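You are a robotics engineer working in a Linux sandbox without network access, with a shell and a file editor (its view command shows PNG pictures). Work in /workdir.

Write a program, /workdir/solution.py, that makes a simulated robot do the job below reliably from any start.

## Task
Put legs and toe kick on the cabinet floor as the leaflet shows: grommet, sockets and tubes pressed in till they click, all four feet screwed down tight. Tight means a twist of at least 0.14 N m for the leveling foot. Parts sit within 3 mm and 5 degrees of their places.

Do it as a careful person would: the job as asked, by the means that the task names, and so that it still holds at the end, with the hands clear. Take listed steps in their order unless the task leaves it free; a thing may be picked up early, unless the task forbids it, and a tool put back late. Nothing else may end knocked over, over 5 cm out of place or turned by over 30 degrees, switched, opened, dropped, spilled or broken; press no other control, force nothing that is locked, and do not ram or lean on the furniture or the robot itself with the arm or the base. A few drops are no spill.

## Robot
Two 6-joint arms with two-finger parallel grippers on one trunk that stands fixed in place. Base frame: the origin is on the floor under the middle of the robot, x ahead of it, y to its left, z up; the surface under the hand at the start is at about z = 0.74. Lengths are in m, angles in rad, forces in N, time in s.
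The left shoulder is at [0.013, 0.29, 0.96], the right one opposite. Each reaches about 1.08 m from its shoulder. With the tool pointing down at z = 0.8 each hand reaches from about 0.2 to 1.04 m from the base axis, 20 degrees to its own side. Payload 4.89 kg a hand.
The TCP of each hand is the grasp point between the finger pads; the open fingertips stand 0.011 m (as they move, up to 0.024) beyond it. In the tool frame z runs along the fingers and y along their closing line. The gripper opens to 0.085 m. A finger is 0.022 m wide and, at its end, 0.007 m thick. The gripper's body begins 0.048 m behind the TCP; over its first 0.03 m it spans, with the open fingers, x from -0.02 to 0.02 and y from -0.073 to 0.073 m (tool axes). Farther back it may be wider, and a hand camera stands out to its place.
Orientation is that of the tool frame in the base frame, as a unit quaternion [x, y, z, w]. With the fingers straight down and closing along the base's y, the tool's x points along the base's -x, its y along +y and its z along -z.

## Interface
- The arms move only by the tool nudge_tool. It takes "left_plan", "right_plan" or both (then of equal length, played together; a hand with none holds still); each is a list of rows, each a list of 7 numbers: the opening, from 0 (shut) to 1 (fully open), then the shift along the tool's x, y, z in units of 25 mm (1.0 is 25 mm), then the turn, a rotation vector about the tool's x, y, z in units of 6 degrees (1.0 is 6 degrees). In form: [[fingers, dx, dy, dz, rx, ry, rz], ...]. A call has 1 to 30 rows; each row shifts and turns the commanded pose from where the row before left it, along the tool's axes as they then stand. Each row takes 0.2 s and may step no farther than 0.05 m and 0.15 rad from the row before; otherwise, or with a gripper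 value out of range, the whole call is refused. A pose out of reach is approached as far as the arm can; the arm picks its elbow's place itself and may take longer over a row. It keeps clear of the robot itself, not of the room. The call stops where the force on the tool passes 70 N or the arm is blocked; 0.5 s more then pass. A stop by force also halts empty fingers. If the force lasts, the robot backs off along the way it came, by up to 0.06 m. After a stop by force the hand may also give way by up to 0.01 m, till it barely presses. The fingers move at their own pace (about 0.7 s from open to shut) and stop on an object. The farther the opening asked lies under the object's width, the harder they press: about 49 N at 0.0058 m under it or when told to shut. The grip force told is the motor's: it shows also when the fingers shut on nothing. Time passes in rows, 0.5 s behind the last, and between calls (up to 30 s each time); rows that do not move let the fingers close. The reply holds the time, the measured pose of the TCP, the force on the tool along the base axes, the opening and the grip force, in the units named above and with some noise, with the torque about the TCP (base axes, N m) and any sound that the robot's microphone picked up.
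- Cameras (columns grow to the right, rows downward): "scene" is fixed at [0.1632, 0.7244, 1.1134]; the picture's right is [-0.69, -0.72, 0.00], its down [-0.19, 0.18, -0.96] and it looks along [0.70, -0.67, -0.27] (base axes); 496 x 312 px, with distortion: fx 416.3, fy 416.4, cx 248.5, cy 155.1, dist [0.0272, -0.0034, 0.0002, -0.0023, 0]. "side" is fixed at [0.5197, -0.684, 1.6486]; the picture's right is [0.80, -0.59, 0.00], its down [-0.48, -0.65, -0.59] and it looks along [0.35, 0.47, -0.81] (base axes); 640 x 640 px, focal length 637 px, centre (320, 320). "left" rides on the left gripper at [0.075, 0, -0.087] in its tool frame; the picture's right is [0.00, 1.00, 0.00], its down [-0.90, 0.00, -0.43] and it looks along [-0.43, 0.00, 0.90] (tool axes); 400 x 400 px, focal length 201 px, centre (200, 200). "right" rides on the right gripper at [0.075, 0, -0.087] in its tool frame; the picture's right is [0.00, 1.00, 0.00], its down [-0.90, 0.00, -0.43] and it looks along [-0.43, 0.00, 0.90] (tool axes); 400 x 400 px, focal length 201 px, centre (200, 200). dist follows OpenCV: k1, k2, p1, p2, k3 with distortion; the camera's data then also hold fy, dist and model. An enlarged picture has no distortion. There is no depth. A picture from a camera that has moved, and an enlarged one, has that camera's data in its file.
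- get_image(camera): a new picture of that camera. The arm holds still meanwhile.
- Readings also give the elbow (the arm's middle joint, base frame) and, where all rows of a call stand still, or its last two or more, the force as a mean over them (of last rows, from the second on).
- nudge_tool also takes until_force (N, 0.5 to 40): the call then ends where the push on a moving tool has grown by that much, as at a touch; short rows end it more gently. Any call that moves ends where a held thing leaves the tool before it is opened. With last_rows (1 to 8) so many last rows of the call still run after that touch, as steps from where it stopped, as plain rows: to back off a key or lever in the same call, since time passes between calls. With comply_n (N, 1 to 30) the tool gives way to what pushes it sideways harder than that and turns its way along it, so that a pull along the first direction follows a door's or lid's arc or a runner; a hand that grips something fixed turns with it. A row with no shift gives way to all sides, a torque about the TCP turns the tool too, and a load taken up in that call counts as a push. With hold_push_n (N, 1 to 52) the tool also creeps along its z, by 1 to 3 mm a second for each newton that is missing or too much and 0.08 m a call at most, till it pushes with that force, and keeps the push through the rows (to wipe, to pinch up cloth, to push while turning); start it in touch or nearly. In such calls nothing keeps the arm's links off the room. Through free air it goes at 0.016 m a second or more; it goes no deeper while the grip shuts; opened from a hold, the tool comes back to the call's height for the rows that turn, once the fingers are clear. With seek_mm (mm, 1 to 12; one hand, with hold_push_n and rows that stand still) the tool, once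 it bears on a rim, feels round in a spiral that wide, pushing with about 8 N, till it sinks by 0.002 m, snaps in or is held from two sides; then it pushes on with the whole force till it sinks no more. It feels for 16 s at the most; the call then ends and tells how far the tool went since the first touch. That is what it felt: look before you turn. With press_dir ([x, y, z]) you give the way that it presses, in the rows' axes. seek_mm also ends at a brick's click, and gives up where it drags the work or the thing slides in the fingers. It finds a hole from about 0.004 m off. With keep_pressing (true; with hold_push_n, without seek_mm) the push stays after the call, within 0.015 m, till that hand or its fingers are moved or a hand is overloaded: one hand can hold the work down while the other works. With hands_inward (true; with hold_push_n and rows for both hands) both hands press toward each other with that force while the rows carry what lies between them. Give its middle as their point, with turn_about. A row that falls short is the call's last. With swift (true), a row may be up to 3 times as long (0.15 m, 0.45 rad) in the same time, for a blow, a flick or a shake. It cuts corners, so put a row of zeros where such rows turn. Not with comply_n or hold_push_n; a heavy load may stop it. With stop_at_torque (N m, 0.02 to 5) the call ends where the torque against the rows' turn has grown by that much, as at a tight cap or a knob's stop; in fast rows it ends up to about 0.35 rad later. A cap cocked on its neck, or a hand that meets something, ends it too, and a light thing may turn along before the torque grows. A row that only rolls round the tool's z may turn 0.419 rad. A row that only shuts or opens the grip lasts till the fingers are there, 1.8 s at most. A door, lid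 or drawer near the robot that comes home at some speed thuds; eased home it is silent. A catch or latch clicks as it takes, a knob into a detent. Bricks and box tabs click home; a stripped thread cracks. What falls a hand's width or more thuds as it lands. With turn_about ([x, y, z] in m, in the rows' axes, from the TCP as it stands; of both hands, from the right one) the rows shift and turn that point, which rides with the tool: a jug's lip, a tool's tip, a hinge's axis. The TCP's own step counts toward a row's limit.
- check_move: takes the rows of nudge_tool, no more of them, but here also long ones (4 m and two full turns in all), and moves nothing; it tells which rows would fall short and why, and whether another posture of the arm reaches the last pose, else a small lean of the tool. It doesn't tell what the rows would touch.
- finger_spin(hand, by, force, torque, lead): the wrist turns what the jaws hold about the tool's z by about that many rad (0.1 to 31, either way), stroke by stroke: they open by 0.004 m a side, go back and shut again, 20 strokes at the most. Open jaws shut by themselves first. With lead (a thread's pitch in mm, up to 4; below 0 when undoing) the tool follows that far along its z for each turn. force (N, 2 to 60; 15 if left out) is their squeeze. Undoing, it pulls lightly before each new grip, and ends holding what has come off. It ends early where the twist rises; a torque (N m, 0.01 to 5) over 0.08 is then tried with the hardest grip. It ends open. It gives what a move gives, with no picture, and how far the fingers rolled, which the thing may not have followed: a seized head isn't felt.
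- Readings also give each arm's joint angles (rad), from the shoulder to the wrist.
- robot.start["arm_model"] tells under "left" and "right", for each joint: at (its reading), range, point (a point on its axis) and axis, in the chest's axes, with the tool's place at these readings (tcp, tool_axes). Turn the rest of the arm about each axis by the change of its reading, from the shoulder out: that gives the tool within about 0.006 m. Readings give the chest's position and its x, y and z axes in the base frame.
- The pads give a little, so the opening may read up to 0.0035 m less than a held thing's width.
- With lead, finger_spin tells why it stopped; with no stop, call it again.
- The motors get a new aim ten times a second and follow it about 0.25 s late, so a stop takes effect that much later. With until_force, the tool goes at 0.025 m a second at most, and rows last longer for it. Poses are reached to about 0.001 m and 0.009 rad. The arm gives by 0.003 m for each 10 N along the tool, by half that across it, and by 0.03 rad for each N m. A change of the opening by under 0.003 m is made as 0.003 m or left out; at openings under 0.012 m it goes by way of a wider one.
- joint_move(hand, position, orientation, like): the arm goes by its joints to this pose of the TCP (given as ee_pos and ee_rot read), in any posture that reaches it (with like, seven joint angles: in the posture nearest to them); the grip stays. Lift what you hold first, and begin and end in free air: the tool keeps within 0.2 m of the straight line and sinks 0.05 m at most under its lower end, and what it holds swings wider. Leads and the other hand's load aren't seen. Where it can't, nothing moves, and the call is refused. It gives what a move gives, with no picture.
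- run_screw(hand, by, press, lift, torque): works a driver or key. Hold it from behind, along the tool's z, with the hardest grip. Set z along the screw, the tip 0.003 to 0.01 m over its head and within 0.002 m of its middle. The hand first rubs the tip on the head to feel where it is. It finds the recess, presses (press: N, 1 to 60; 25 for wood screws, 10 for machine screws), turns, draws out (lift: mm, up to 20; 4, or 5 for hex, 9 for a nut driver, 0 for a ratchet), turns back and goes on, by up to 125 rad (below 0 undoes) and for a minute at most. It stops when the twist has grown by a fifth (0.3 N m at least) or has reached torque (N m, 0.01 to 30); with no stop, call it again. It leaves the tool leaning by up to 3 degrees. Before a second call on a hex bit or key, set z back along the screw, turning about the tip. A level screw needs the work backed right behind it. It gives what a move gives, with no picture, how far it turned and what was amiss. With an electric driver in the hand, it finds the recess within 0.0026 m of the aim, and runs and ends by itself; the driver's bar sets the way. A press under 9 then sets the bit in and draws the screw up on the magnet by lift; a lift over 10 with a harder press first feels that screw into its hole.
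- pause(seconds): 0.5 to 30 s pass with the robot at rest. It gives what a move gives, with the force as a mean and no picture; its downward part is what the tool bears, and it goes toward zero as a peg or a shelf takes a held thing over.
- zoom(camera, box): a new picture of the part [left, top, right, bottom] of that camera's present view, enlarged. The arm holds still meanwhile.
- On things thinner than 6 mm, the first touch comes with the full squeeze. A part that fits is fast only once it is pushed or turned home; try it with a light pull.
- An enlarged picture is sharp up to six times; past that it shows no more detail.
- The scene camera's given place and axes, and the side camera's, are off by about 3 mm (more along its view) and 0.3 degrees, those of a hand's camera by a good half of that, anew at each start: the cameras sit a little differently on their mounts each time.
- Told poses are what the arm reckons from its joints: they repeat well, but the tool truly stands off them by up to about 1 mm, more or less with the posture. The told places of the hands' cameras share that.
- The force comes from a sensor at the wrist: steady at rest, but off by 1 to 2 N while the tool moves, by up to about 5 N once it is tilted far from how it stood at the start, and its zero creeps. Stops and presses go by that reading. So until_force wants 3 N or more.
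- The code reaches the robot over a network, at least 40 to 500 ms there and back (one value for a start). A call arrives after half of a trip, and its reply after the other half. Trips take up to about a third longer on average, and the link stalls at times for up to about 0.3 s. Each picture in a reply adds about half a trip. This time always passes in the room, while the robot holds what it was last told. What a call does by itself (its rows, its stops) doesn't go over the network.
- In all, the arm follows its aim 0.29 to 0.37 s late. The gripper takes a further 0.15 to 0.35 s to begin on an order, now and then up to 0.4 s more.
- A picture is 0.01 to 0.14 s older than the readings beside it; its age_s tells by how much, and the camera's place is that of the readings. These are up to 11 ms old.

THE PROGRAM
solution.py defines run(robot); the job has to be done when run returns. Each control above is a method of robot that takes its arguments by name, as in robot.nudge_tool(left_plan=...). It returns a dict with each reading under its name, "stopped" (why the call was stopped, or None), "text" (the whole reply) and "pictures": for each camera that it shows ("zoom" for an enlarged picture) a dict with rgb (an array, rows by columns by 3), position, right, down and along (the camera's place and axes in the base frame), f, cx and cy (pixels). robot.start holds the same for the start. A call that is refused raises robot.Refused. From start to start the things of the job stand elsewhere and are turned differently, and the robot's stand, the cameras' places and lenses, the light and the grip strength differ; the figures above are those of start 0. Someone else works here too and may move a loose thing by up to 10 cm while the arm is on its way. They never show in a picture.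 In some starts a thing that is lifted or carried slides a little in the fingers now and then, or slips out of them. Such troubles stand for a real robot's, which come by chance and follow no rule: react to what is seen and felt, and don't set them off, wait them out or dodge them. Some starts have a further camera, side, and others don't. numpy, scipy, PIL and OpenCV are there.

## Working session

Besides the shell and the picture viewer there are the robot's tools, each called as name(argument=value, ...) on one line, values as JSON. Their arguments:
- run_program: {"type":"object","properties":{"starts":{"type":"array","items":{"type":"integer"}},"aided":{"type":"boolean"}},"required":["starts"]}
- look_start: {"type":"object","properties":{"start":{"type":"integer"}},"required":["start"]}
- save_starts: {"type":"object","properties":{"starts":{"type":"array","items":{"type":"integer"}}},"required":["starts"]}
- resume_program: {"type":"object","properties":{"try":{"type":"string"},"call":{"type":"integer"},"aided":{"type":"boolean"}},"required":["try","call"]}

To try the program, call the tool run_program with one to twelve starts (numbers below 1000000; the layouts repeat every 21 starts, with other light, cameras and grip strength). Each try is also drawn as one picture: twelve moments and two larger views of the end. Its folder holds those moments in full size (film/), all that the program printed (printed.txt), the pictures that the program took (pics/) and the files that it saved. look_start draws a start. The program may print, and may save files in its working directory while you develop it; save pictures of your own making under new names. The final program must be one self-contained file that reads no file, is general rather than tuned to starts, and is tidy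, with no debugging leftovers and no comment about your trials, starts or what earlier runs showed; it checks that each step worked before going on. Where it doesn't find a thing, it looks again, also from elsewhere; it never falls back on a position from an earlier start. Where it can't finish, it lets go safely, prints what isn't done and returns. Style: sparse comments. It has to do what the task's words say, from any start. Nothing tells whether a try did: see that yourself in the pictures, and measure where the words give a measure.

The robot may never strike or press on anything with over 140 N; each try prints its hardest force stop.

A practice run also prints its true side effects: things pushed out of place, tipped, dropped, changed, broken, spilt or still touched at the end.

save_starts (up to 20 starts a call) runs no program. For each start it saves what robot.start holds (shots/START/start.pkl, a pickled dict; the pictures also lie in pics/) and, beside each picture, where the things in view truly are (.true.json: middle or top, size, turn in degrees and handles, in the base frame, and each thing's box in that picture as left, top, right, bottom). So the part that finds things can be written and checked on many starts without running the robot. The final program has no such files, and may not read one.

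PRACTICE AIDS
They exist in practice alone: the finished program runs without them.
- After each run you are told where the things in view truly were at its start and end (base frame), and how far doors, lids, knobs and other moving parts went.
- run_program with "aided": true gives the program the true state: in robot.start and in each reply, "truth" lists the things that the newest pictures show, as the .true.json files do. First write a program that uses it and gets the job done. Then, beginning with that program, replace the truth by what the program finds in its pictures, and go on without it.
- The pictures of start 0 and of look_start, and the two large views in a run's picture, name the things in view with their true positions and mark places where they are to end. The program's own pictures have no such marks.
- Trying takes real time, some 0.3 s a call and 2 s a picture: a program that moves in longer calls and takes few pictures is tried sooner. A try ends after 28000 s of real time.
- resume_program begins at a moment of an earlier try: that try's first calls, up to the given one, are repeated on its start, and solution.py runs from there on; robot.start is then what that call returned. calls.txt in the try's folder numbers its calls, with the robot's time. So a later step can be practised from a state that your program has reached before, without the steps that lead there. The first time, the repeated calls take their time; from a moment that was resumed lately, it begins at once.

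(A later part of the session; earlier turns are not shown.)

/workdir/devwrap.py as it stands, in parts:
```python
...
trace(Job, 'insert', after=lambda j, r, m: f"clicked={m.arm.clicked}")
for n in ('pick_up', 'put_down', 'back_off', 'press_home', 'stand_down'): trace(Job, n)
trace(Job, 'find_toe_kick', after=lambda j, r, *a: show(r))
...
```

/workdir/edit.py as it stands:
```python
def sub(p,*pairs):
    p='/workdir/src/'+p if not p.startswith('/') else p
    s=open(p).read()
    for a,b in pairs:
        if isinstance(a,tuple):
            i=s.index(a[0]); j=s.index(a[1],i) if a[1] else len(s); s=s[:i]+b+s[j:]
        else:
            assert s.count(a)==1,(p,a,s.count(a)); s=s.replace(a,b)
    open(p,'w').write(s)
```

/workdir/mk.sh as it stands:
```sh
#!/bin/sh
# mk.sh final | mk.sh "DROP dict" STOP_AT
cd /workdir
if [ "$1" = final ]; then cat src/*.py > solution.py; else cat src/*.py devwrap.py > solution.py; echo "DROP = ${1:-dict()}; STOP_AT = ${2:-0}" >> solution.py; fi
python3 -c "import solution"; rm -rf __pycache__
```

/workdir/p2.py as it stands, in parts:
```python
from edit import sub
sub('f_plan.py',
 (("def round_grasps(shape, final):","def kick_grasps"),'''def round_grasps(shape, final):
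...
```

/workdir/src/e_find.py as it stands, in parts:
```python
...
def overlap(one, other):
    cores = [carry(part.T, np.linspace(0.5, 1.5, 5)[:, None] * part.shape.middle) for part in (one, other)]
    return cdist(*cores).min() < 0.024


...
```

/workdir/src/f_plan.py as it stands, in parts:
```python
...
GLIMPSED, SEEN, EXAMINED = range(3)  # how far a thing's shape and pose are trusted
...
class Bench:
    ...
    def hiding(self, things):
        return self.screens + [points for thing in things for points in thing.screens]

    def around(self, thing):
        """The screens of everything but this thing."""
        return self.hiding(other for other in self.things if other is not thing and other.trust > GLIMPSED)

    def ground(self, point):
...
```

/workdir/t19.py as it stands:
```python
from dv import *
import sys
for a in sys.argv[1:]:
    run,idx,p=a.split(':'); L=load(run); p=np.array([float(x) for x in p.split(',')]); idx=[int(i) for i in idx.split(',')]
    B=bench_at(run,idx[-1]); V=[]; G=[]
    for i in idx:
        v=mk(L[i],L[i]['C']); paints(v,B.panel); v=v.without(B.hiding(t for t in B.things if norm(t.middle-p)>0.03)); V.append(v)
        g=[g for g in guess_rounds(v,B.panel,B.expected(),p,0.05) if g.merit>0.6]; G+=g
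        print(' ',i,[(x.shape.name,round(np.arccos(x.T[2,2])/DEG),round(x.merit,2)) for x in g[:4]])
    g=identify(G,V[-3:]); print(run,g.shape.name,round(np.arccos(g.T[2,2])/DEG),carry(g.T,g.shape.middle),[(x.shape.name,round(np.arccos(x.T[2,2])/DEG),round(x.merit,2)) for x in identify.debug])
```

```bash
cd /workdir && sed -i 's/guess_rounds(v,B.panel,p,0.05)/guess_rounds(v,B.panel,B.expected(),p,0.05)/' t19.py && grep -n "perched" src/e_find.py | cut -c1-140 && awk '/LOOK/{l=$NF} /EXAMINE |= examine/{print l, $0}' runs/014_start18/trace.txt | sed -n '1,400p' | grep -B1 "0.7775" | head -8 | cut -c1-130; timeout 400 python3 t19.py 014_start18:86,87,88:0.82,0.04,0.778 014_start18:103,104,105:0.826,0.034,0.778 2>&1 | cut -c1-330
```

```text
148:    """The turned part that best explains several views of it: a guess, or a part that is perched or at a slant."""
154:    perched = appraised(best.shape, fit(best.shape, best.T, views, [0.006 * X, 0.006 * Y, 0.012 * Z])[1], views)
155:    options.append(perched._replace(merit=perched.merit - 0.1))
59 [ 722.5 #380] EXAMINE socket [0.8168 0.0447 0.7835] est 105 m1.25 tr0 TRUE  d=[ 2.2 -0.7  4.5] yaw=60.0 tilt=0
73 [ 797.0 #423] = examine socket [0.8188 0.0384 0.7775] est 0 m1.87 tr2 TRUE  d=[ 0.2  5.6 10.5] yaw=60.0 tilt=0
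74 [ 812.7 #427]   EXAMINE socket [0.8188 0.0384 0.7775] est 0 m1.87 tr2 TRUE  d=[ 0.2  5.6 10.5] yaw=60.0 tilt=0
88 [ 883.6 #470]   = examine socket [0.8201 0.0388 0.7775] est 0 m1.86 tr2 TRUE  d=[-1.1  5.2 10.5] yaw=60.0 tilt=0
--
90 [ 919.3 #485] = examine socket [ 1.0184 -0.2598  0.7595] est 0 m1.93 tr2 TRUE  d=[ 0.6  0.8 -0.5] yaw=-95.0 tilt=0
91 [ 964.0 #510] EXAMINE socket [0.8201 0.0388 0.7775] est 0 m1.86 tr1 TRUE  d=[ 4.9 -1.8 10.5] yaw=64.0 tilt=0
105 [1045.8 #555] = examine socket [0.8263 0.0314 0.7775] est 0 m1.78 tr2 TRUE  d=[-1.3  5.6 10.5] yaw=64.0 tilt=0
  86 [('socket', 0, np.float64(1.76)), ('foot', 76, np.float64(1.67)), ('foot', 180, np.float64(1.4)), ('socket', 105, np.float64(0.9))]
  87 [('socket', 0, np.float64(1.91)), ('foot', 76, np.float64(1.58)), ('foot', 180, np.float64(1.46)), ('socket', 105, np.float64(1.07))]
  88 [('foot', 180, np.float64(1.52))]
014_start18 socket 1 [0.8199 0.0438 0.787 ] [('socket', 105, np.float64(1.05)), ('socket', 0, np.float64(0.97)), ('socket', 0, np.float64(0.97)), ('foot', 76, np.float64(0.79)), ('foot', 76, np.float64(0.8)), ('foot', 180, np.float64(0.54)), ('foot', 180, np.float64(0.67)), ('foot', 180, np.float64(0.67)), ('socket', 105, np.flo
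  103 [('socket', 0, np.float64(1.7)), ('foot', 180, np.float64(1.24)), ('socket', 105, np.float64(0.94)), ('foot', 76, np.float64(0.87))]
  104 [('socket', 0, np.float64(1.83)), ('foot', 180, np.float64(1.46)), ('foot', 76, np.float64(1.4)), ('socket', 180, np.float64(0.75))]
  105 [('foot', 180, np.float64(1.34))]
014_start18 socket 0 [0.8251 0.0369 0.7874] [('socket', 0, np.float64(1.04)), ('socket', 0, np.float64(1.04)), ('socket', 0, np.float64(0.97)), ('foot', 180, np.float64(0.71)), ('foot', 76, np.float64(0.78)), ('foot', 180, np.float64(0.73)), ('foot', 180, np.float64(0.71)), ('socket', 105, np.float64(0.94)), ('foot', 76, np.floa
```

```bash
cd /workdir && python3 - <<'E'
from edit import sub
sub('f_plan.py',('''        """The screens of everything but this thing."""
        return self.hiding(other for other in self.things if other is not thing and other.trust > GLIMPSED)
''','''        """The screens of everything but this thing and what it may be perched on."""
        return self.hiding(other for other in self.things if other.trust > GLIMPSED and not overlap(other, thing))
'''))
sub('/workdir/devwrap.py',("'press_home', 'stand_down')","'press_home', 'stand_down', 'grip_anew')"))
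E
./mk.sh "{'toe kick':0.5,'grommet':0.4,'socket':0.25,'tube':0.25,'foot':0.3,'move':0.06,'tilt':0.3,'weak':0.08,'shove':0.03}" && cat sm.py | head -30
```

```text
import sys,re,glob
for f in sorted(glob.glob(f'/workdir/runs/{sys.argv[1]}_start*/trace.txt'),key=lambda f:int(re.findall(r'start(\d+)',f)[0])):
    if len(sys.argv)>2 and re.findall(r'start(\d+)',f)[0] not in sys.argv[2:]: continue
    out=[];last=None;plan='';forced=False;lead=False
    for l in open(f):
        n=re.findall(r'#(\d+)\]',l); n=n[0] if n else ''
        if 'FORCED DROP' in l: forced=True
        if '!!' in l:
            m=l.split('!!')[1].strip()[:90]
            if m!=last:
                out.append(f'<#{n} {m.replace(" slipped out of the fingers","" if forced else " REAL").replace("Trouble ","").replace("Lost the","drop")}>'); forced=False
            last=m; continue
        if 'PLAN' in l and 'REPLAN' not in l: last=None
        if '= plan None' in l: out.append('noplan')
        elif '= clearing' in l: out.append('clear'+('None' if 'None' in l else ''))
        elif '= dislodge' in l: out.append('shove'+l.split()[-1][0])
        elif 'PUT_DOWN' in l: out.append('relay')
        elif 'REPLAN' in l: out.append('re')
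        elif 'FAKE' in l: out.append('('+l.split('FAKE')[1].strip().lower().replace('tilt ','t')+')')
        elif 'lower_in False' in l: out.append('x')
        elif 'PRESS_HOME' in l: out.append('top')
        elif 'EXAMINE' in l: lead=' tr0' in l
        elif '= examine' in l:
            d=re.findall(r'd=\[(.*?)\]',l); d=max(abs(float(x)) for x in d[0].split()) if d else 0
            est=int(re.findall(r'est (\d+)',l)[0]); tt=re.findall(r'tilt=(\d+)',l)
            if ' tr0' in l: out.append('ph' if d>15 or not tt or 'OTHER' in l else f'MISS#{n}')
            elif tt and (d>3 or 'OTHER' in l or abs(est-int(tt[0]))>6) and '(move)' not in out[-1:]: out.append(f'WRONG#{n}')
            elif lead: out.append(f'[{est}]')
        elif '= find_toe_kick' in l and out: out.append('[K'+re.findall(r'est (\d+)',l)[0]+']')
        elif 'DONE' in l or 'FAILED' in l or 'SKIP' in l:
```

run_program(starts=[4,5,6,7,9,10,11,14,19,0,2,8], aided=true)

```text
start 4: the program ran to its end; ended at 2105 s after 946 calls; force stops 0; side effects: none; picture: runs/015_start4/film.png
truly, at the start (base frame, m): toe kick board middle [0.856, 0.253, 0.785], turned -2.0 degrees; pipe grommet middle [0.924, -0.507, 0.751], turned -48.0 degrees; leg socket middle [0.662, -0.428, 0.759], turned -68.0 degrees; leg socket middle [0.81, -0.271, 0.759], turned -95.0 degrees; leg socket middle [0.703, -0.126, 0.759], turned 156.0 degrees; leg socket middle [0.891, -0.343, 0.759], turned 85.0 degrees; leg tube middle [0.681, -0.317, 0.755], turned 105.0 degrees; leg tube middle [0.761, -0.352, 0.755], turned -22.0 degrees; leg tube middle [0.771, -0.403, 0.755], turned -36.0 degrees; leg tube middle [0.929, -0.245, 0.755], turned 138.0 degrees; leveling foot middle [0.806, 0.498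, 0.758], turned -166.0 degrees; leveling foot middle [0.704, 0.347, 0.758], turned -165.0 degrees; leveling foot middle [0.985, 0.345, 0.758], turned -24.0 degrees; leveling foot middle [0.975, 0.508, 0.758], turned 39.0 degrees; slotted rest middle [0.855, 0.227, 0.754], turned -2.0 degrees
truly, at the end (base frame, m): toe kick board middle [0.807, 0.001, 0.795], turned -90.0 degrees; pipe grommet middle [0.885, 0.0, 0.757], turned -9.0 degrees; leg socket middle [0.82, -0.115, 0.766], turned -48.0 degrees; leg socket middle [0.95, -0.115, 0.766], turned -87.0 degrees; leg socket middle [0.95, 0.115, 0.766], turned 176.0 degrees; leg socket middle [0.82, 0.115, 0.766], turned 104.0 degrees; leg tube middle [0.95, 0.115, 0.807], turned -160.0 degrees; leg tube middle [0.82, 0.115, 0.807], turned -150.0 degrees; leg tube middle [0.95, -0.115, 0.807], turned -161.0 degrees; leg tube middle [0.82, -0.115, 0.807], turned -43.0 degrees; leveling foot middle [0.95, -0.115, 0.848], turned 167.0 degrees; leveling foot middle [0.82, -0.115, 0.848], turned 165.0 degrees; leveling foot middle [0.95, 0.115, 0.848], turned -34.0 degrees; leveling foot middle [0.82, 0.115, 0.848], turned 31.0 degrees
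Looking again: the grommet slipped out of the fingers.
Looking again: the tube slipped out of the fingers.
Looking again: the foot slipped out of the fingers.
Looking again: the foot slipped out of the fingers.
left to do 0 time 2104.8 cpu 271

start 5: the program ran to its end; ended at 2646 s after 1149 calls; force stops 0; side effects: none; picture: runs/015_start5/film.png
truly, at the start (base frame, m): toe kick board middle [0.882, 0.197, 0.785], turned 4.0 degrees; pipe grommet middle [0.721, -0.49, 0.751], turned 88.0 degrees; leg socket middle [0.946, -0.506, 0.759], turned -114.0 degrees; leg socket middle [0.856, -0.285, 0.759], turned 162.0 degrees; leg socket middle [0.964, -0.262, 0.759], turned -146.0 degrees; leg socket middle [0.709, -0.236, 0.759], turned -95.0 degrees; leg tube middle [0.819, -0.354, 0.755], turned 179.0 degrees; leg tube middle [1.088, -0.435, 0.755], turned -45.0 degrees; leg tube middle [0.974, -0.372, 0.755], turned 32.0 degrees; leg tube middle [0.825, -0.464, 0.755], turned -101.0 degrees; leveling foot middle [0.872, 0.462, 0.758], turned 177.0 degrees; leveling foot middle [0.751, 0.446, 0.758], turned -96.0 degrees; leveling foot middle [0.902, 0.301, 0.758], turned 76.0 degrees; leveling foot middle [1.108, 0.347, 0.758], turned -153.0 degrees; slotted rest middle [0.884, 0.171, 0.754], turned 4.0 degrees
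truly, at the end (base frame, m): toe kick board middle [0.806, -0.051, 0.795], turned -90.0 degrees; pipe grommet middle [0.885, -0.05, 0.757], turned 63.0 degrees; leg socket middle [0.95, -0.165, 0.766], turned -96.0 degrees; leg socket middle [0.95, 0.065, 0.766], turned 168.0 degrees; leg socket middle [0.82, -0.165, 0.766], turned 154.0 degrees; leg socket middle [0.82, 0.065, 0.766], turned -90.0 degrees; leg tube middle [0.95, -0.165, 0.807], turned -120.0 degrees; leg tube middle [0.82, -0.165, 0.807], turned 74.0 degrees; leg tube middle [0.82, 0.065, 0.807], turned -178.0 degrees; leg tube middle [0.95, 0.065, 0.807], turned -160.0 degrees; leveling foot middle [0.82, -0.165, 0.848], turned 137.0 degrees; leveling foot middle [0.95, 0.065, 0.848], turned -125.0 degrees; leveling foot middle [0.82, 0.065, 0.848], turned 56.0 degrees; leveling foot middle [0.95, -0.165, 0.848], turned 177.0 degrees
Looking again: the grommet slipped out of the fingers.
Looking again: the socket slipped out of the fingers.
Looking again: the socket slipped out of the fingers.
Looking again: the tube slipped out of the fingers.
left to do 0 time 2646.1 cpu 399

start 6: the program ran to its end; ended at 2466 s after 1022 calls; force stops 0; side effects: none; picture: runs/015_start6/film.png
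truly, at the start (base frame, m): toe kick board middle [0.803, 0.26, 0.785], turned 1.0 degrees; pipe grommet middle [0.972, -0.375, 0.751], turned -16.0 degrees; leg socket middle [0.645, 0.008, 0.759], turned 177.0 degrees; leg socket middle [0.686, -0.263, 0.759], turned -8.0 degrees; leg socket middle [0.665, -0.465, 0.759], turned -31.0 degrees; leg socket middle [0.999, -0.288, 0.759], turned -57.0 degrees; leg tube middle [0.797, -0.251, 0.755], turned -5.0 degrees; leg tube middle [0.677, -0.357, 0.755], turned -62.0 degrees; leg tube middle [1.128, -0.391, 0.755], turned -39.0 degrees; leg tube middle [0.847, -0.353, 0.755], turned 36.0 degrees; leveling foot middle [0.656, 0.416, 0.758], turned -158.0 degrees; leveling foot middle [0.818, 0.384, 0.758], turned 63.0 degrees; leveling foot middle [0.924, 0.427, 0.758], turned 139.0 degrees; leveling foot middle [1.099, 0.37, 0.758], turned -25.0 degrees; slotted rest middle [0.804, 0.234, 0.754], turned 1.0 degrees; cabinet floor panel middle [0.825, -0.05, 0.749], turned -90.0 degrees
truly, at the end (base frame, m): toe kick board middle [0.757, -0.05, 0.795], turned -90.0 degrees; pipe grommet middle [0.835, -0.051, 0.757], turned -1.0 degrees; leg socket middle [0.9, 0.064, 0.766], turned -153.0 degrees; leg socket middle [0.77, 0.064, 0.766], turned -28.0 degrees; leg socket middle [0.9, -0.166, 0.766], turned -1.0 degrees; leg socket middle [0.77, -0.166, 0.766], turned -48.0 degrees; leg tube middle [0.77, 0.064, 0.807], turned -138.0 degrees; leg tube middle [0.9, 0.064, 0.807], turned -161.0 degrees; leg tube middle [0.77, -0.166, 0.807], turned 141.0 degrees; leg tube middle [0.9, -0.166, 0.807], turned -148.0 degrees; leveling foot middle [0.77, 0.064, 0.848], turned 85.0 degrees; leveling foot middle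 [0.9, -0.166, 0.848], turned 23.0 degrees; leveling foot middle [0.9, 0.064, 0.848], turned 119.0 degrees; leveling foot middle [0.77, -0.166, 0.848], turned -53.0 degrees; slotted rest middle [0.804, 0.234, 0.754], turned 1.0 degrees
Looking again: the grommet slipped out of the fingers.
Looking again: the socket slipped out of the fingers.
Looking again: the toe kick slipped out of the fingers.
Looking again: the foot slipped out of the fingers.
Looking again: the foot slipped out of the fingers.
left to do 0 time 2466.2 cpu 288

start 7: the program ran to its end; ended at 2342 s after 916 calls; force stops 0; side effects: none; picture: runs/015_start7/film.png
truly, at the start (base frame, m): toe kick board middle [0.777, 0.312, 0.785], turned -9.0 degrees; pipe grommet middle [0.651, -0.318, 0.751], turned 42.0 degrees; leg socket middle [0.654, -0.219, 0.759], turned -67.0 degrees; leg socket middle [0.771, -0.328, 0.759], turned -107.0 degrees; leg socket middle [0.879, -0.309, 0.759], turned -3.0 degrees; leg socket middle [1.002, -0.387, 0.759], turned -122.0 degrees; leg tube middle [0.737, -0.447, 0.755], turned -67.0 degrees; leg tube middle [0.814, -0.204, 0.755], turned 172.0 degrees; leg tube middle [0.981, -0.187, 0.755], turned 85.0 degrees; leg tube middle [0.959, -0.539, 0.755], turned 149.0 degrees; leveling foot middle [0.741, 0.422, 0.758], turned 87.0 degrees; leveling foot middle [0.632, 0.106, 0.758], turned -129.0 degrees; leveling foot middle [1.002, 0.21, 0.758], turned -22.0 degrees; leveling foot middle [0.958, 0.517, 0.758], turned -7.0 degrees; slotted rest middle [0.773, 0.286, 0.754], turned -9.0 degrees
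truly, at the end (base frame, m): toe kick board middle [0.758, -0.001, 0.795], turned -90.0 degrees; pipe grommet middle [0.835, -0.001, 0.757], turned 62.0 degrees; leg socket middle [0.9, 0.114, 0.766], turned -28.0 degrees; leg socket middle [0.77, 0.114, 0.766], turned -77.0 degrees; leg socket middle [0.9, -0.116, 0.766], turned 10.0 degrees; leg socket middle [0.77, -0.116, 0.766], turned -111.0 degrees; leg tube middle [0.9, 0.114, 0.807], turned -160.0 degrees; leg tube middle [0.77, 0.114, 0.807], turned -50.0 degrees; leg tube middle [0.77, -0.116, 0.807], turned -164.0 degrees; leg tube middle [0.9, -0.116, 0.807], turned -80.0 degrees; leveling foot middle [0.9, 0.114, 0.848], turned 66.0 degrees; leveling foot middle [0.9, -0.116, 0.848], turned -149.0 degrees; leveling foot middle [0.77, -0.116, 0.848], turned -51.0 degrees; leveling foot middle [0.77, 0.114, 0.848], turned -27.0 degrees; slotted rest middle [0.773, 0.286, 0.754], turned -9.0 degrees
Looking again: the socket slipped out of the fingers.
Looking again: the socket slipped out of the fingers.
Looking again: the tube slipped out of the fingers.
left to do 0 time 2341.4 cpu 237

start 9: the program ran to its end; ended at 2366 s after 1124 calls; force stops 0; side effects: none; picture: runs/015_start9/film.png
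truly, at the start (base frame, m): toe kick board middle [0.805, 0.321, 0.785], turned 0.0 degrees; pipe grommet middle [0.953, -0.269, 0.751], turned -119.0 degrees; leg socket middle [0.643, -0.089, 0.759], turned 39.0 degrees; leg socket middle [0.65, 0.035, 0.759], turned 40.0 degrees; leg socket middle [0.841, -0.315, 0.759], turned -113.0 degrees; leg socket middle [0.695, -0.396, 0.759], turned 128.0 degrees; leg tube middle [0.811, -0.388, 0.755], turned 175.0 degrees; leg tube middle [0.68, -0.285, 0.755], turned 154.0 degrees; leg tube middle [0.838, -0.174, 0.755], turned 45.0 degrees; leg tube middle [1.048, -0.43, 0.755], turned 156.0 degrees; leveling foot middle [0.915, 0.522, 0.758], turned 100.0 degrees; leveling foot middle [0.762, 0.43, 0.758], turned -124.0 degrees; leveling foot middle [0.881, 0.413, 0.758], turned 126.0 degrees; leveling foot middle [0.657, 0.51, 0.758], turned -115.0 degrees; slotted rest middle [0.805, 0.295, 0.754], turned 0.0 degrees
truly, at the end (base frame, m): toe kick board middle [0.757, 0.051, 0.795], turned -90.0 degrees; pipe grommet middle [0.835, 0.049, 0.757], turned -87.0 degrees; leg socket middle [0.77, 0.164, 0.766], turned 60.0 degrees; leg socket middle [0.9, 0.165, 0.766], turned 51.0 degrees; leg socket middle [0.77, -0.066, 0.766], turned -99.0 degrees; leg socket middle [0.9, -0.065, 0.766], turned 149.0 degrees; leg tube middle [0.77, -0.066, 0.807], turned 115.0 degrees; leg tube middle [0.9, 0.165, 0.807], turned -111.0 degrees; leg tube middle [0.77, 0.164, 0.807], turned -133.0 degrees; leg tube middle [0.9, -0.065, 0.807], turned -80.0 degrees; leveling foot middle [0.77, -0.066, 0.848], turned -45.0 degrees; leveling foot middle [0.77, 0.164, 0.848], turned -144.0 degrees; leveling foot middle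 [0.9, 0.165, 0.848], turned 106.0 degrees; leveling foot middle [0.9, -0.065, 0.848], turned -164.0 degrees; slotted rest middle [0.805, 0.295, 0.754], turned 0.0 degrees
Trying again: the right arm was stopped: stopped in row 1 (right hand): the held thing left the tool; the commanded pose is now the measured one.
Looking again: the tube slipped out of the fingers.
Looking again: the tube slipped out of the fingers.
Looking again: the toe kick slipped out of the fingers.
Looking again: the foot slipped out of the fingers.
left to do 0 time 2366.2 cpu 311

start 10: the program ran to its end; ended at 2906 s after 1279 calls; force stops 0; side effects: none; picture: runs/015_start10/film.png
truly, at the start (base frame, m): toe kick board middle [0.797, 0.146, 0.785], turned -7.0 degrees; pipe grommet middle [0.975, -0.469, 0.751], turned 75.0 degrees; leg socket middle [0.755, -0.515, 0.759], turned -137.0 degrees; leg socket middle [0.7, -0.336, 0.759], turned 86.0 degrees; leg socket middle [0.65, -0.234, 0.759], turned -124.0 degrees; leg socket middle [0.904, -0.313, 0.759], turned 115.0 degrees; leg tube middle [0.651, -0.134, 0.755], turned 33.0 degrees; leg tube middle [0.673, -0.476, 0.755], turned -106.0 degrees; leg tube middle [0.973, -0.581, 0.755], turned -143.0 degrees; leg tube middle [0.842, -0.406, 0.755], turned 167.0 degrees; leveling foot middle [0.822, 0.373, 0.758], turned 26.0 degrees; leveling foot middle [0.94, 0.304, 0.758], turned 87.0 degrees; leveling foot middle [0.77, 0.249, 0.758], turned -101.0 degrees; leveling foot middle [1.013, 0.237, 0.758], turned 86.0 degrees; slotted rest middle [0.794, 0.12, 0.754], turned -7.0 degrees; cabinet floor panel middle [0.825, -0.1, 0.749], turned -90.0 degrees
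truly, at the end (base frame, m): toe kick board middle [0.749, -0.45, 0.777], turned 60.0 degrees; pipe grommet middle [0.835, -0.1, 0.757], turned 76.0 degrees; leg socket middle [0.9, -0.215, 0.766], turned -116.0 degrees; leg socket middle [0.77, 0.016, 0.766], turned 106.0 degrees; leg socket middle [0.9, 0.015, 0.766], turned -135.0 degrees; leg socket middle [0.77, -0.214, 0.766], turned -155.0 degrees; leg tube middle [0.77, 0.016, 0.807], turned -160.0 degrees; leg tube middle [0.9, 0.015, 0.807], turned -160.0 degrees; leg tube middle [0.9, -0.215, 0.807], turned -180.0 degrees; leg tube middle [0.77, -0.214, 0.807], turned -100.0 degrees; leveling foot middle [0.77, 0.016, 0.848], turned -66.0 degrees; leveling foot middle [0.9, 0.015, 0.848], turned 73.0 degrees; leveling foot middle [0.77, -0.214, 0.848], turned 51.0 degrees; leveling foot middle [0.9, -0.215, 0.848], turned 46.0 degrees
Looking again: the grommet slipped out of the fingers.
Looking again: the socket slipped out of the fingers.
Looking again: the tube slipped out of the fingers.
Looking again: the toe kick slipped out of the fingers.
FAILED toe kick 0 no toe kick could be brought to its place
Looking again: the foot slipped out of the fingers.
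Looking again: the foot slipped out of the fingers.
left to do 0 time 2906.3 cpu 441

start 11: the program ran to its end; ended at 3514 s after 1507 calls; force stops 0; side effects: cl leg4 on the floor; picture: runs/015_start11/film.png
truly, at the start (base frame, m): toe kick board middle [0.814, 0.332, 0.785], turned 10.0 degrees; pipe grommet middle [0.788, -0.271, 0.751], turned 123.0 degrees; leg socket middle [0.649, -0.192, 0.759], turned -42.0 degrees; leg socket middle [0.752, -0.183, 0.759], turned -96.0 degrees; leg socket middle [0.952, -0.281, 0.759], turned -36.0 degrees; leg socket middle [0.941, -0.193, 0.759], turned -171.0 degrees; leg tube middle [0.766, -0.429, 0.755], turned -158.0 degrees; leg tube middle [0.912, -0.489, 0.755], turned 179.0 degrees; leg tube middle [0.667, -0.4, 0.754], turned -165.0 degrees; leg tube middle [0.675, -0.335, 0.754], turned 86.0 degrees; leveling foot middle [0.65, 0.093, 0.758], turned -118.0 degrees; leveling foot middle [0.726, 0.535, 0.758], turned -90.0 degrees; leveling foot middle [0.651, 0.211, 0.758], turned -87.0 degrees; leveling foot middle [1.079, 0.399, 0.758], turned 18.0 degrees; cabinet floor panel middle [0.825, 0.05, 0.749], turned -90.0 degrees; slotted rest middle [0.819, 0.306, 0.754], turned 10.0 degrees
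truly, at the end (base frame, m): toe kick board middle [0.814, 0.332, 0.785], turned 10.0 degrees; pipe grommet middle [0.835, 0.05, 0.757], turned 142.0 degrees; leg socket middle [0.901, 0.165, 0.766], turned -12.0 degrees; leg socket middle [0.9, -0.065, 0.766], turned -98.0 degrees; leg socket middle [0.77, -0.065, 0.766], turned 16.0 degrees; leg socket middle [0.771, 0.165, 0.766], turned -151.0 degrees; leg tube middle [0.771, 0.165, 0.807], turned -74.0 degrees; leg tube middle [0.9, -0.065, 0.807], turned -87.0 degrees; leg tube middle [0.901, 0.165, 0.807], turned 146.0 degrees; leg tube middle [1.27, -0.466, 0.015], turned -174.0 degrees; leveling foot middle [0.9, -0.065, 0.848], turned -138.0 degrees; leveling foot middle [0.901, 0.165, 0.848], turned -113.0 degrees; leveling foot middle [0.771, 0.165, 0.848], turned -108.0 degrees; leveling foot middle [1.079, 0.399, 0.758], turned 18.0 degrees; slotted rest middle [0.819, 0.306, 0.754], turned 10.0 degrees
Looking again: the socket slipped out of the fingers.
Looking again: the tube slipped out of the fingers.
Looking again: the tube slipped out of the fingers.
FAILED tube 4 no tube could be brought to its place
Looking again: the foot slipped out of the fingers.
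left to do 0 time 3514.1 cpu 619

start 14: the program ran to its end; ended at 2018 s after 905 calls; force stops 0; side effects: none; picture: runs/015_start14/film.png
truly, at the start (base frame, m): toe kick board middle [0.798, 0.194, 0.785], turned 4.0 degrees; pipe grommet middle [0.777, -0.516, 0.751], turned 100.0 degrees; leg socket middle [0.915, -0.315, 0.759], turned 99.0 degrees; leg socket middle [0.691, -0.286, 0.759], turned 84.0 degrees; leg socket middle [0.648, -0.153, 0.759], turned -103.0 degrees; leg socket middle [1.01, -0.284, 0.759], turned 68.0 degrees; leg tube middle [0.803, -0.285, 0.755], turned -8.0 degrees; leg tube middle [0.639, -0.357, 0.755], turned -171.0 degrees; leg tube middle [0.956, -0.409, 0.755], turned -87.0 degrees; leg tube middle [0.74, -0.418, 0.755], turned -79.0 degrees; leveling foot middle [0.631, 0.317, 0.758], turned -65.0 degrees; leveling foot middle [0.826, 0.306, 0.758], turned -172.0 degrees; leveling foot middle [0.73, 0.422, 0.758], turned -79.0 degrees; leveling foot middle [0.988, 0.392, 0.758], turned -127.0 degrees; slotted rest middle [0.8, 0.168, 0.754], turned 4.0 degrees; cabinet floor panel middle [0.825, -0.05, 0.749], turned -90.0 degrees
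truly, at the end (base frame, m): toe kick board middle [0.757, -0.052, 0.795], turned -90.0 degrees; pipe grommet middle [0.835, -0.05, 0.757], turned 133.0 degrees; leg socket middle [0.901, -0.165, 0.766], turned 114.0 degrees; leg socket middle [0.769, 0.064, 0.766], turned 94.0 degrees; leg socket middle [0.899, 0.065, 0.766], turned -82.0 degrees; leg socket middle [0.771, -0.166, 0.766], turned 59.0 degrees; leg tube middle [0.771, -0.166, 0.807], turned -65.0 degrees; leg tube middle [0.901, -0.165, 0.807], turned -79.0 degrees; leg tube middle [0.769, 0.064, 0.807], turned -158.0 degrees; leg tube middle [0.899, 0.065, 0.807], turned -160.0 degrees; leveling foot middle [0.769, 0.064, 0.848], turned -34.0 degrees; leveling foot middle [0.771, -0.166, 0.848], turned -15.0 degrees; leveling foot middle [0.899, 0.065, 0.848], turned -99.0 degrees; leveling foot middle [0.901, -0.165, 0.848], turned -166.0 degrees
Looking again: the grommet slipped out of the fingers.
Looking again: the foot slipped out of the fingers.
Looking again: the foot slipped out of the fingers.
Looking again: the foot slipped out of the fingers.
left to do 0 time 2018.0 cpu 269

start 19: the program ran to its end; ended at 2646 s after 1027 calls; force stops 0; side effects: none; picture: runs/015_start19/film.png
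truly, at the start (base frame, m): toe kick board middle [0.804, 0.203, 0.785], turned 1.0 degrees; pipe grommet middle [0.676, -0.514, 0.751], turned 138.0 degrees; leg socket middle [0.981, -0.404, 0.759], turned 64.0 degrees; leg socket middle [0.683, -0.3, 0.759], turned -54.0 degrees; leg socket middle [0.632, -0.091, 0.759], turned -154.0 degrees; leg socket middle [0.837, -0.562, 0.759], turned 15.0 degrees; leg tube middle [0.738, -0.421, 0.755], turned -30.0 degrees; leg tube middle [0.812, -0.289, 0.755], turned 41.0 degrees; leg tube middle [0.839, -0.406, 0.755], turned 91.0 degrees; leg tube middle [0.942, -0.303, 0.755], turned 20.0 degrees; leveling foot middle [0.949, 0.42, 0.758], turned -85.0 degrees; leveling foot middle [0.687, 0.297, 0.758], turned -4.0 degrees; leveling foot middle [0.787, 0.313, 0.758], turned 13.0 degrees; leveling foot middle [1.019, 0.314, 0.758], turned -108.0 degrees; slotted rest middle [0.804, 0.177, 0.754], turned 1.0 degrees
truly, at the end (base frame, m): toe kick board middle [0.757, -0.051, 0.795], turned -90.0 degrees; pipe grommet middle [0.677, -0.513, 0.751], turned 138.0 degrees; leg socket middle [0.77, 0.065, 0.766], turned 103.0 degrees; leg socket middle [0.9, -0.165, 0.766], turned -45.0 degrees; leg socket middle [0.9, 0.065, 0.766], turned -133.0 degrees; leg socket middle [0.77, -0.165, 0.766], turned 148.0 degrees; leg tube middle [0.9, 0.065, 0.807], turned -160.0 degrees; leg tube middle [0.9, -0.165, 0.807], turned 179.0 degrees; leg tube middle [0.77, -0.165, 0.807], turned 8.0 degrees; leg tube middle [0.77, 0.065, 0.807], turned -15.0 degrees; leveling foot middle [0.9, -0.165, 0.848], turned -126.0 degrees; leveling foot middle [0.9, 0.065, 0.848], turned -14.0 degrees; leveling foot middle [0.77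, 0.065, 0.848], turned -7.0 degrees; leveling foot middle [0.77, -0.165, 0.848], turned -137.0 degrees
Trying again: the fingers did not close on the grommet.
Trying again: the fingers did not close on the grommet.
Trying again: the fingers did not close on the grommet.
Trying again: the fingers did not close on the grommet.
Trying again: the fingers did not close on the grommet.
Trying again: the fingers did not close on the grommet.
Trying again: the fingers did not close on the grommet.
FAILED grommet 0 the fingers did not close on the grommet
Looking again: the socket slipped out of the fingers.
Looking again: the socket slipped out of the fingers.
Looking again: the tube slipped out of the fingers.
left to do 0 time 2646.1 cpu 377

start 0: the program ran to its end; ended at 2140 s after 959 calls; force stops 0; side effects: none; picture: runs/015_start0/film.png
truly, at the start (base frame, m): toe kick board middle [0.805, 0.221, 0.785], turned 0.0 degrees; pipe grommet middle [0.695, -0.471, 0.751], turned 176.0 degrees; leg socket middle [0.644, -0.297, 0.759], turned -22.0 degrees; leg socket middle [1.062, -0.386, 0.759], turned 106.0 degrees; leg socket middle [0.802, -0.317, 0.759], turned 146.0 degrees; leg socket middle [0.811, -0.46, 0.759], turned 140.0 degrees; leg tube middle [1.019, -0.507, 0.755], turned 105.0 degrees; leg tube middle [0.717, -0.356, 0.755], turned -83.0 degrees; leg tube middle [0.911, -0.456, 0.755], turned -147.0 degrees; leg tube middle [0.912, -0.318, 0.755], turned 87.0 degrees; leveling foot middle [0.875, 0.453, 0.758], turned -41.0 degrees; leveling foot middle [0.652, 0.103, 0.758], turned -12.0 degrees; leveling foot middle [0.846, 0.313, 0.758], turned 47.0 degrees; leveling foot middle [0.746, 0.402, 0.758], turned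 -103.0 degrees; slotted rest middle [0.805, 0.195, 0.754], turned 0.0 degrees; cabinet floor panel middle [0.825, -0.05, 0.749], turned -90.0 degrees
truly, at the end (base frame, m): toe kick board middle [0.757, -0.051, 0.795], turned -90.0 degrees; pipe grommet middle [0.835, -0.05, 0.757], turned -138.0 degrees; leg socket middle [0.9, 0.066, 0.766], turned 4.0 degrees; leg socket middle [0.771, -0.165, 0.766], turned 116.0 degrees; leg socket middle [0.77, 0.065, 0.766], turned 174.0 degrees; leg socket middle [0.901, -0.164, 0.766], turned 156.0 degrees; leg tube middle [0.77, 0.065, 0.807], turned -126.0 degrees; leg tube middle [0.9, 0.066, 0.807], turned -161.0 degrees; leg tube middle [0.901, -0.164, 0.807], turned -170.0 degrees; leg tube middle [0.771, -0.165, 0.807], turned -36.0 degrees; leveling foot middle [0.77, 0.065, 0.848], turned -70.0 degrees; leveling foot middle [0.901, -0.164, 0.848], turned -26.0 degrees; leveling foot middle [0.771, -0.165, 0.848], turned 17.0 degrees; leveling foot middle [0.9, 0.066, 0.848], turned -122.0 degrees
Looking again: the socket slipped out of the fingers.
Looking again: the socket slipped out of the fingers.
Looking again: the socket slipped out of the fingers.
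Looking again: the socket slipped out of the fingers.
Looking again: the foot slipped out of the fingers.
left to do 0 time 2139.7 cpu 252

start 2: the program ran to its end; ended at 2284 s after 1001 calls; force stops 0; side effects: none; picture: runs/015_start2/film.png
truly, at the start (base frame, m): toe kick board middle [0.903, 0.248, 0.785], turned -2.0 degrees; pipe grommet middle [1.064, -0.345, 0.751], turned 81.0 degrees; leg socket middle [0.98, -0.257, 0.759], turned 179.0 degrees; leg socket middle [0.702, -0.019, 0.759], turned 32.0 degrees; leg socket middle [0.802, -0.248, 0.759], turned 7.0 degrees; leg socket middle [0.889, -0.267, 0.759], turned 162.0 degrees; leg tube middle [0.678, -0.122, 0.755], turned 30.0 degrees; leg tube middle [0.712, -0.229, 0.755], turned -48.0 degrees; leg tube middle [0.942, -0.417, 0.755], turned -32.0 degrees; leg tube middle [0.77, -0.476, 0.755], turned -122.0 degrees; leveling foot middle [0.702, 0.119, 0.758], turned -31.0 degrees; leveling foot middle [0.762, 0.365, 0.758], turned 140.0 degrees; leveling foot middle [0.757, 0.474, 0.758], turned 120.0 degrees; leveling foot middle [0.95, 0.409, 0.758], turned -65.0 degrees; slotted rest middle [0.902, 0.221, 0.754], turned -2.0 degrees; cabinet floor panel middle [0.875, 0.0, 0.749], turned -90.0 degrees
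truly, at the end (base frame, m): toe kick board middle [0.807, -0.001, 0.795], turned -90.0 degrees; pipe grommet middle [0.885, -0.001, 0.757], turned -112.0 degrees; leg socket middle [0.82, -0.116, 0.766], turned -172.0 degrees; leg socket middle [0.95, 0.114, 0.766], turned 39.0 degrees; leg socket middle [0.82, 0.114, 0.766], turned 24.0 degrees; leg socket middle [0.95, -0.116, 0.766], turned 172.0 degrees; leg tube middle [0.95, 0.114, 0.807], turned -150.0 degrees; leg tube middle [0.95, -0.116, 0.807], turned -170.0 degrees; leg tube middle [0.82, -0.116, 0.807], turned -117.0 degrees; leg tube middle [0.82, 0.114, 0.807], turned 143.0 degrees; leveling foot middle [0.95, -0.116, 0.848], turned -52.0 degrees; leveling foot middle [0.82, 0.114, 0.848], turned 120.0 degrees; leveling foot middle [0.82, -0.116, 0.848], turned 72.0 degrees; leveling foot middle [0.95, 0.114, 0.848], turned -85.0 degrees
Looking again: the grommet slipped out of the fingers.
Looking again: the socket slipped out of the fingers.
Looking again: the socket slipped out of the fingers.
Looking again: the socket slipped out of the fingers.
Looking again: the tube slipped out of the fingers.
Looking again: the toe kick slipped out of the fingers.
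Looking again: the foot slipped out of the fingers.
left to do 0 time 2284.3 cpu 304

start 8: the program ran to its end; ended at 2957 s after 1057 calls; force stops 0; side effects: none; picture: runs/015_start8/film.png
truly, at the start (base frame, m): toe kick board middle [0.802, 0.241, 0.785], turned 5.0 degrees; pipe grommet middle [0.886, -0.259, 0.751], turned 165.0 degrees; leg socket middle [0.862, -0.364, 0.759], turned 114.0 degrees; leg socket middle [0.652, -0.086, 0.759], turned 95.0 degrees; leg socket middle [0.715, -0.264, 0.759], turned 115.0 degrees; leg socket middle [0.967, -0.403, 0.759], turned 175.0 degrees; leg tube middle [0.662, -0.369, 0.755], turned 9.0 degrees; leg tube middle [0.785, -0.354, 0.755], turned 94.0 degrees; leg tube middle [0.649, -0.511, 0.755], turned 95.0 degrees; leg tube middle [0.827, -0.468, 0.755], turned 140.0 degrees; leveling foot middle [0.64, 0.366, 0.758], turned 5.0 degrees; leveling foot middle [0.775, 0.342, 0.758], turned -91.0 degrees; leveling foot middle [0.758, 0.448, 0.758], turned -5.0 degrees; leveling foot middle [1.059, 0.249, 0.758], turned 38.0 degrees; slotted rest middle [0.804, 0.215, 0.754], turned 5.0 degrees
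truly, at the end (base frame, m): toe kick board middle [0.757, -0.05, 0.795], turned -90.0 degrees; pipe grommet middle [0.835, -0.051, 0.757], turned 131.0 degrees; leg socket middle [0.9, -0.166, 0.766], turned 141.0 degrees; leg socket middle [0.9, 0.064, 0.766], turned 113.0 degrees; leg socket middle [0.77, 0.065, 0.766], turned 65.0 degrees; leg socket middle [0.77, -0.165, 0.766], turned -165.0 degrees; leg tube middle [0.77, -0.165, 0.807], turned -90.0 degrees; leg tube middle [0.9, -0.166, 0.807], turned -169.0 degrees; leg tube middle [0.77, 0.065, 0.807], turned -150.0 degrees; leg tube middle [0.9, 0.064, 0.807], turned 85.0 degrees; leveling foot middle [0.9, -0.166, 0.848], turned -75.0 degrees; leveling foot middle [0.77, -0.165, 0.848], turned 141.0 degrees; leveling foot middle [0.9, 0.064, 0.848], turned -25.0 degrees; leveling foot middle [0.77, 0.065, 0.848], turned 79.0 degrees
Looking again: the socket slipped out of the fingers.
Looking again: the socket slipped out of the fingers.
Looking again: the tube slipped out of the fingers.
Looking again: the tube slipped out of the fingers.
Looking again: the toe kick slipped out of the fingers.
Looking again: the foot slipped out of the fingers.
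Looking again: the foot slipped out of the fingers.
Looking again: the foot slipped out of the fingers.
Looking again: the foot slipped out of the fingers.
left to do 0 time 2956.8 cpu 333
```

```bash
cd /workdir && python3 sm.py 015 | cut -c1-520; grep -n -m1 -A22 "PLAN" runs/015_start19/trace.txt | cut -c1-190
```

```text
0: G0 <#91 drop socket> [1] S1 <#142 drop socket REAL> [48] S2 <#189 drop socket> [0] S3 <#243 drop socket> [0] S4 T1 (weak) top T2 (t-6) x x x x top T3 relay (t4) T4 K (t7) s3.0 F1 <#665 drop foot> [0] s3.0 F2 s3.0 F3 (move) re [0] s3.0 F4
2: <#68 drop grommet> [180] relay G0 (t7) S1 <#163 drop socket> [0] S2 <#211 drop socket> [1] (t-6) (weak) top S3 <#277 drop socket> [0] S4 T1 T2 (t-6) <#375 drop tube> [90] T3 re [90] relay T4 <#475 drop toe kick REAL> [K1] K s3.0 F1 <#663 drop foot> [0] s3.0 F2 s3.0 F3 (t-5) x x s3.0 F4
4: [90] <#94 drop grommet> [0] [90] top G0 S1 (t5) (weak) top S2 [0] (t6) x S3 S4 (weak) top T1 relay T2 T3 relay <#400 drop tube> [90] T4 (t4) K (shove) [0] shoveT <#492 drop foot> WRONG#507 s3.0 F1 <#599 drop foot> WRONG#614 s2.9 F2 (shove) (move) [0] shoveT WRONG#717 re s3.0 F3 ph relay s3.0 F4
5: [0] (t-6) <#79 drop grommet> [33] [90] MISS#130 WRONG#174 [33] (t-3) G0 [0] <#268 drop socket> [0] (t-3) x x S1 S2 <#388 drop socket> [0] (t-5) S3 (t6) x S4 T1 T2 relay T3 relay <#591 drop tube> [90] relay re [90] (t-4) T4 K (shove) [0] shoveT s3.0 F1 s3.0 F2 s3.0 F3 s3.0 F4
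6: [90] re [0] <#85 drop grommet> [0] G0 (t5) <#131 drop socket> [0] (t5) S1 (weak) top S2 S3 S4 (move) re [90] T1 relay (t-6) x x T2 relay (t-6) T3 relay (t5) x T4 <#510 drop toe kick> [K95] relay [K1] K s3.0 F1 s3.0 F2 <#794 drop foot> [76] s3.0 F3 <#904 drop foot> [0] s3.0 F4
7: (move) re [0] G0 <#105 drop socket> [0] (t-6) x x S1 <#187 drop socket> [0] (t3) x S2 re [0] S3 (t7) S4 (t4) T1 T2 (shove) [90] shoveT (t-7) <#383 drop tube> [90] T3 relay (t-6) x x T4 K (t4) s3.0 F1 s3.0 F2 s3.0 F3 (t-6) s3.0 F4
8: G0 <#91 drop socket> [0] S1 (t3) <#141 drop socket> [2] (weak) top S2 (t-4) S3 S4 [90] <#250 drop tube> (move) [90] re [90] (weak) top T1 <#318 drop tube> [90] T2 T3 relay T4 <#431 drop toe kick> [K94] relay [K1] K <#510 drop foot> [76] s3.0 F1 <#648 drop foot> [76] (t5) s3.0 F2 (shove) [0] shoveT <#790 drop foot> WRONG#805 (t-4) s3.0 F3 relay <#912 drop foot> WRONG#927 relay (t6) s3.0 F4
9: (weak) top <#88 the right arm was stopped: stopped in row 1 (right hand): the held thing left the > x x top G0 (t6) S1 S2 S3 re [0] S4 (t-6) <#301 drop tube> [90] T1 (t-7) <#349 drop tube> [90] [90] (t-4) T2 relay (t-4) x x T3 relay (t7) x x x T4 (t-4) <#584 drop toe kick> [K96] relay [K1] (t-7) K (t6) s3.0 F1 s3.0 F2 (move) re [0] s3.0 F3 (shove) [0] shoveT <#979 drop foot> [180] relay s3.0 F4
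10: [90] [90] <#91 drop grommet> [40] relay G0 S1 (t3) (weak) top S2 S3 <#233 drop socket> [48] S4 T1 T2 T3 (t-4) <#354 drop tube> [90] (t-4) T4 <#412 drop toe kick> [K99] relay [K91] relay [K91] relay [K92] relay [K92] relay [K91] relay [K92] relay [K91] relay [K92] relay [K92] relay [K92] relay [K91] relay [K92] relay [K91] relay [K92] relay FAILED-K s2.9 F1 <#870 drop foot> [180] s3.0 F2 (t-7) <#989 drop foot> [180] relay (t7) x s3.0 F3 relay WRONG#1142 x s3.5 F4
11: (weak) top G0 S1 <#123 drop socket REAL> [180] S2 S3 relay relay S4 <#249 drop tube> [90] T1 <#300 drop tube> ph ph ph ph ph ph ph ph ph ph ph ph ph ph ph ph ph ph ph ph ph ph ph ph ph T2 ph ph ph ph ph ph ph ph ph ph ph ph ph ph ph ph T3 ph ph ph ph ph ph ph ph ph noplan ph ph ph ph ph ph ph ph ph noplan clearNone shoveF FAILED-T4 skipK (move) re [0] <#1187 drop foot> [0] s3.0 F1 (t-6) s3.0 F2 s3.0 F3 skipF4
14: <#68 drop grommet> [0] [90] G0 S1 S2 S3 S4 T1 T2 T3 relay (move) re [90] T4 K <#391 drop foot> WRONG#406 s3.0 F1 <#529 drop foot> WRONG#544 s3.0 F2 relay WRONG#656 s3.0 F3 <#765 drop foot> [180] relay s3.0 F4
19: (move) re [0] <#80 the fingers did not close on the grommet> <#100 the fingers did not close on the grommet> <#120 the fingers did not close on the grommet> <#140 the fingers did not close on the grommet> <#160 the fingers did not close on the grommet> <#180 the fingers did not close on the grommet> <#200 the fingers did not close on the grommet> <#220 the fingers did not close on the grommet> FAILED-G0 (t3) <#234 drop socket> [0] S1 <#288 drop socket> [105] (t-4) S2 S3 relay (t3) (weak) top S4 T1 (shove) [90] 
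57:[  97.5 #56] PLAN 
58-[  97.5 #56] = plan right grommet at [ 0.676 -0.514  0.751] tr1 cost 0.5 lean 0>0 open 0.07 gc 0.0 to [ 0.8347 -0.0505  0.7464] final=True
59-[  97.5 #56] EXAMINE grommet [ 0.6759 -0.5139  0.751 ] est 0 m2.52 tr1 TRUE  d=[ 0.1 -0.1  0. ] yaw=138.0 tilt=0
60-[ 124.8 #57]   . r 29 o=85  [0.7001, -0.5141, 0.9192] F [-0.4, 0.2, 0.2] M [0.0, -0.04, -0.01] w 0.085 0.1  
61-[ 126.2 #59]   LOOK 18
62-[ 126.2 #59]   FAKE MOVE
63-[ 126.2 #59] = examine grommet [ 0.721  -0.4912  0.751 ] est 0 m2.62 tr2 TRUE  d=[-45.  -22.8   0. ] yaw=138.0 tilt=0
64-[ 126.2 #59] PLAN 
65-[ 126.2 #59] = plan right grommet at [ 0.721 -0.491  0.751] tr2 cost 0.0 lean 0>0 open 0.07 gc 0.0 to [ 0.8347 -0.0505  0.7464] final=True
66-[ 126.2 #59] CONFIRM 
67-[ 130.4 #60]   . r 9 o=85  [0.7211, -0.4911, 0.825] F [0.0, 0.3, 0.3] M [-0.04, 0.0, -0.02] w 0.085 0.1  
68-[ 131.8 #62]   LOOK 19
69-[ 131.8 #62] = confirm REPLAN grommet [ 0.721  -0.4912  0.751 ] est 0 m2.62 tr2 TRUE  d=[-45.  -22.8   0. ] yaw=138.0 tilt=0
70-[ 131.8 #62] EXAMINE grommet [ 0.6761 -0.5142  0.751 ] est 0 m2.60 tr0 TRUE  d=[-0.1  0.2  0. ] yaw=138.0 tilt=0
71-[ 136.4 #63]   . r 9 o=85  [0.7003, -0.5144, 0.9194] F [0.2, 0.7, -0.5] M [-0.08, 0.04, -0.01] w 0.085 0.1  
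72-[ 137.8 #65]   LOOK 20
73-[ 143.0 #66]   . r 17 o=85  [0.6731, -0.4946, 0.9191] F [-0.3, -0.3, 0.2] M [0.05, -0.02, 0.0] w 0.085 0.1  
74-[ 144.4 #68]   LOOK 21
75-[ 152.2 #69]   . r 29 o=85  [0.6763, -0.5344, 0.9193] F [-0.4, 0.6, 0.1] M [-0.07, -0.06, -0.03] w 0.085 0.1  
76-[ 153.6 #71]   LOOK 22
77-[ 153.6 #71] = examine grommet [ 0.6761 -0.5141  0.751 ] est 0 m2.51 tr2 TRUE  d=[-0.1  0.1  0. ] yaw=138.0 tilt=0
78-[ 153.6 #71] = search 3 looks 
79-      toe kick [0.8036 0.1766 0.7876] est 1 m2.30 tr2 TRUE  d=[ 0.7  0.4 -2.4] yaw=1.0 tilt=0
```

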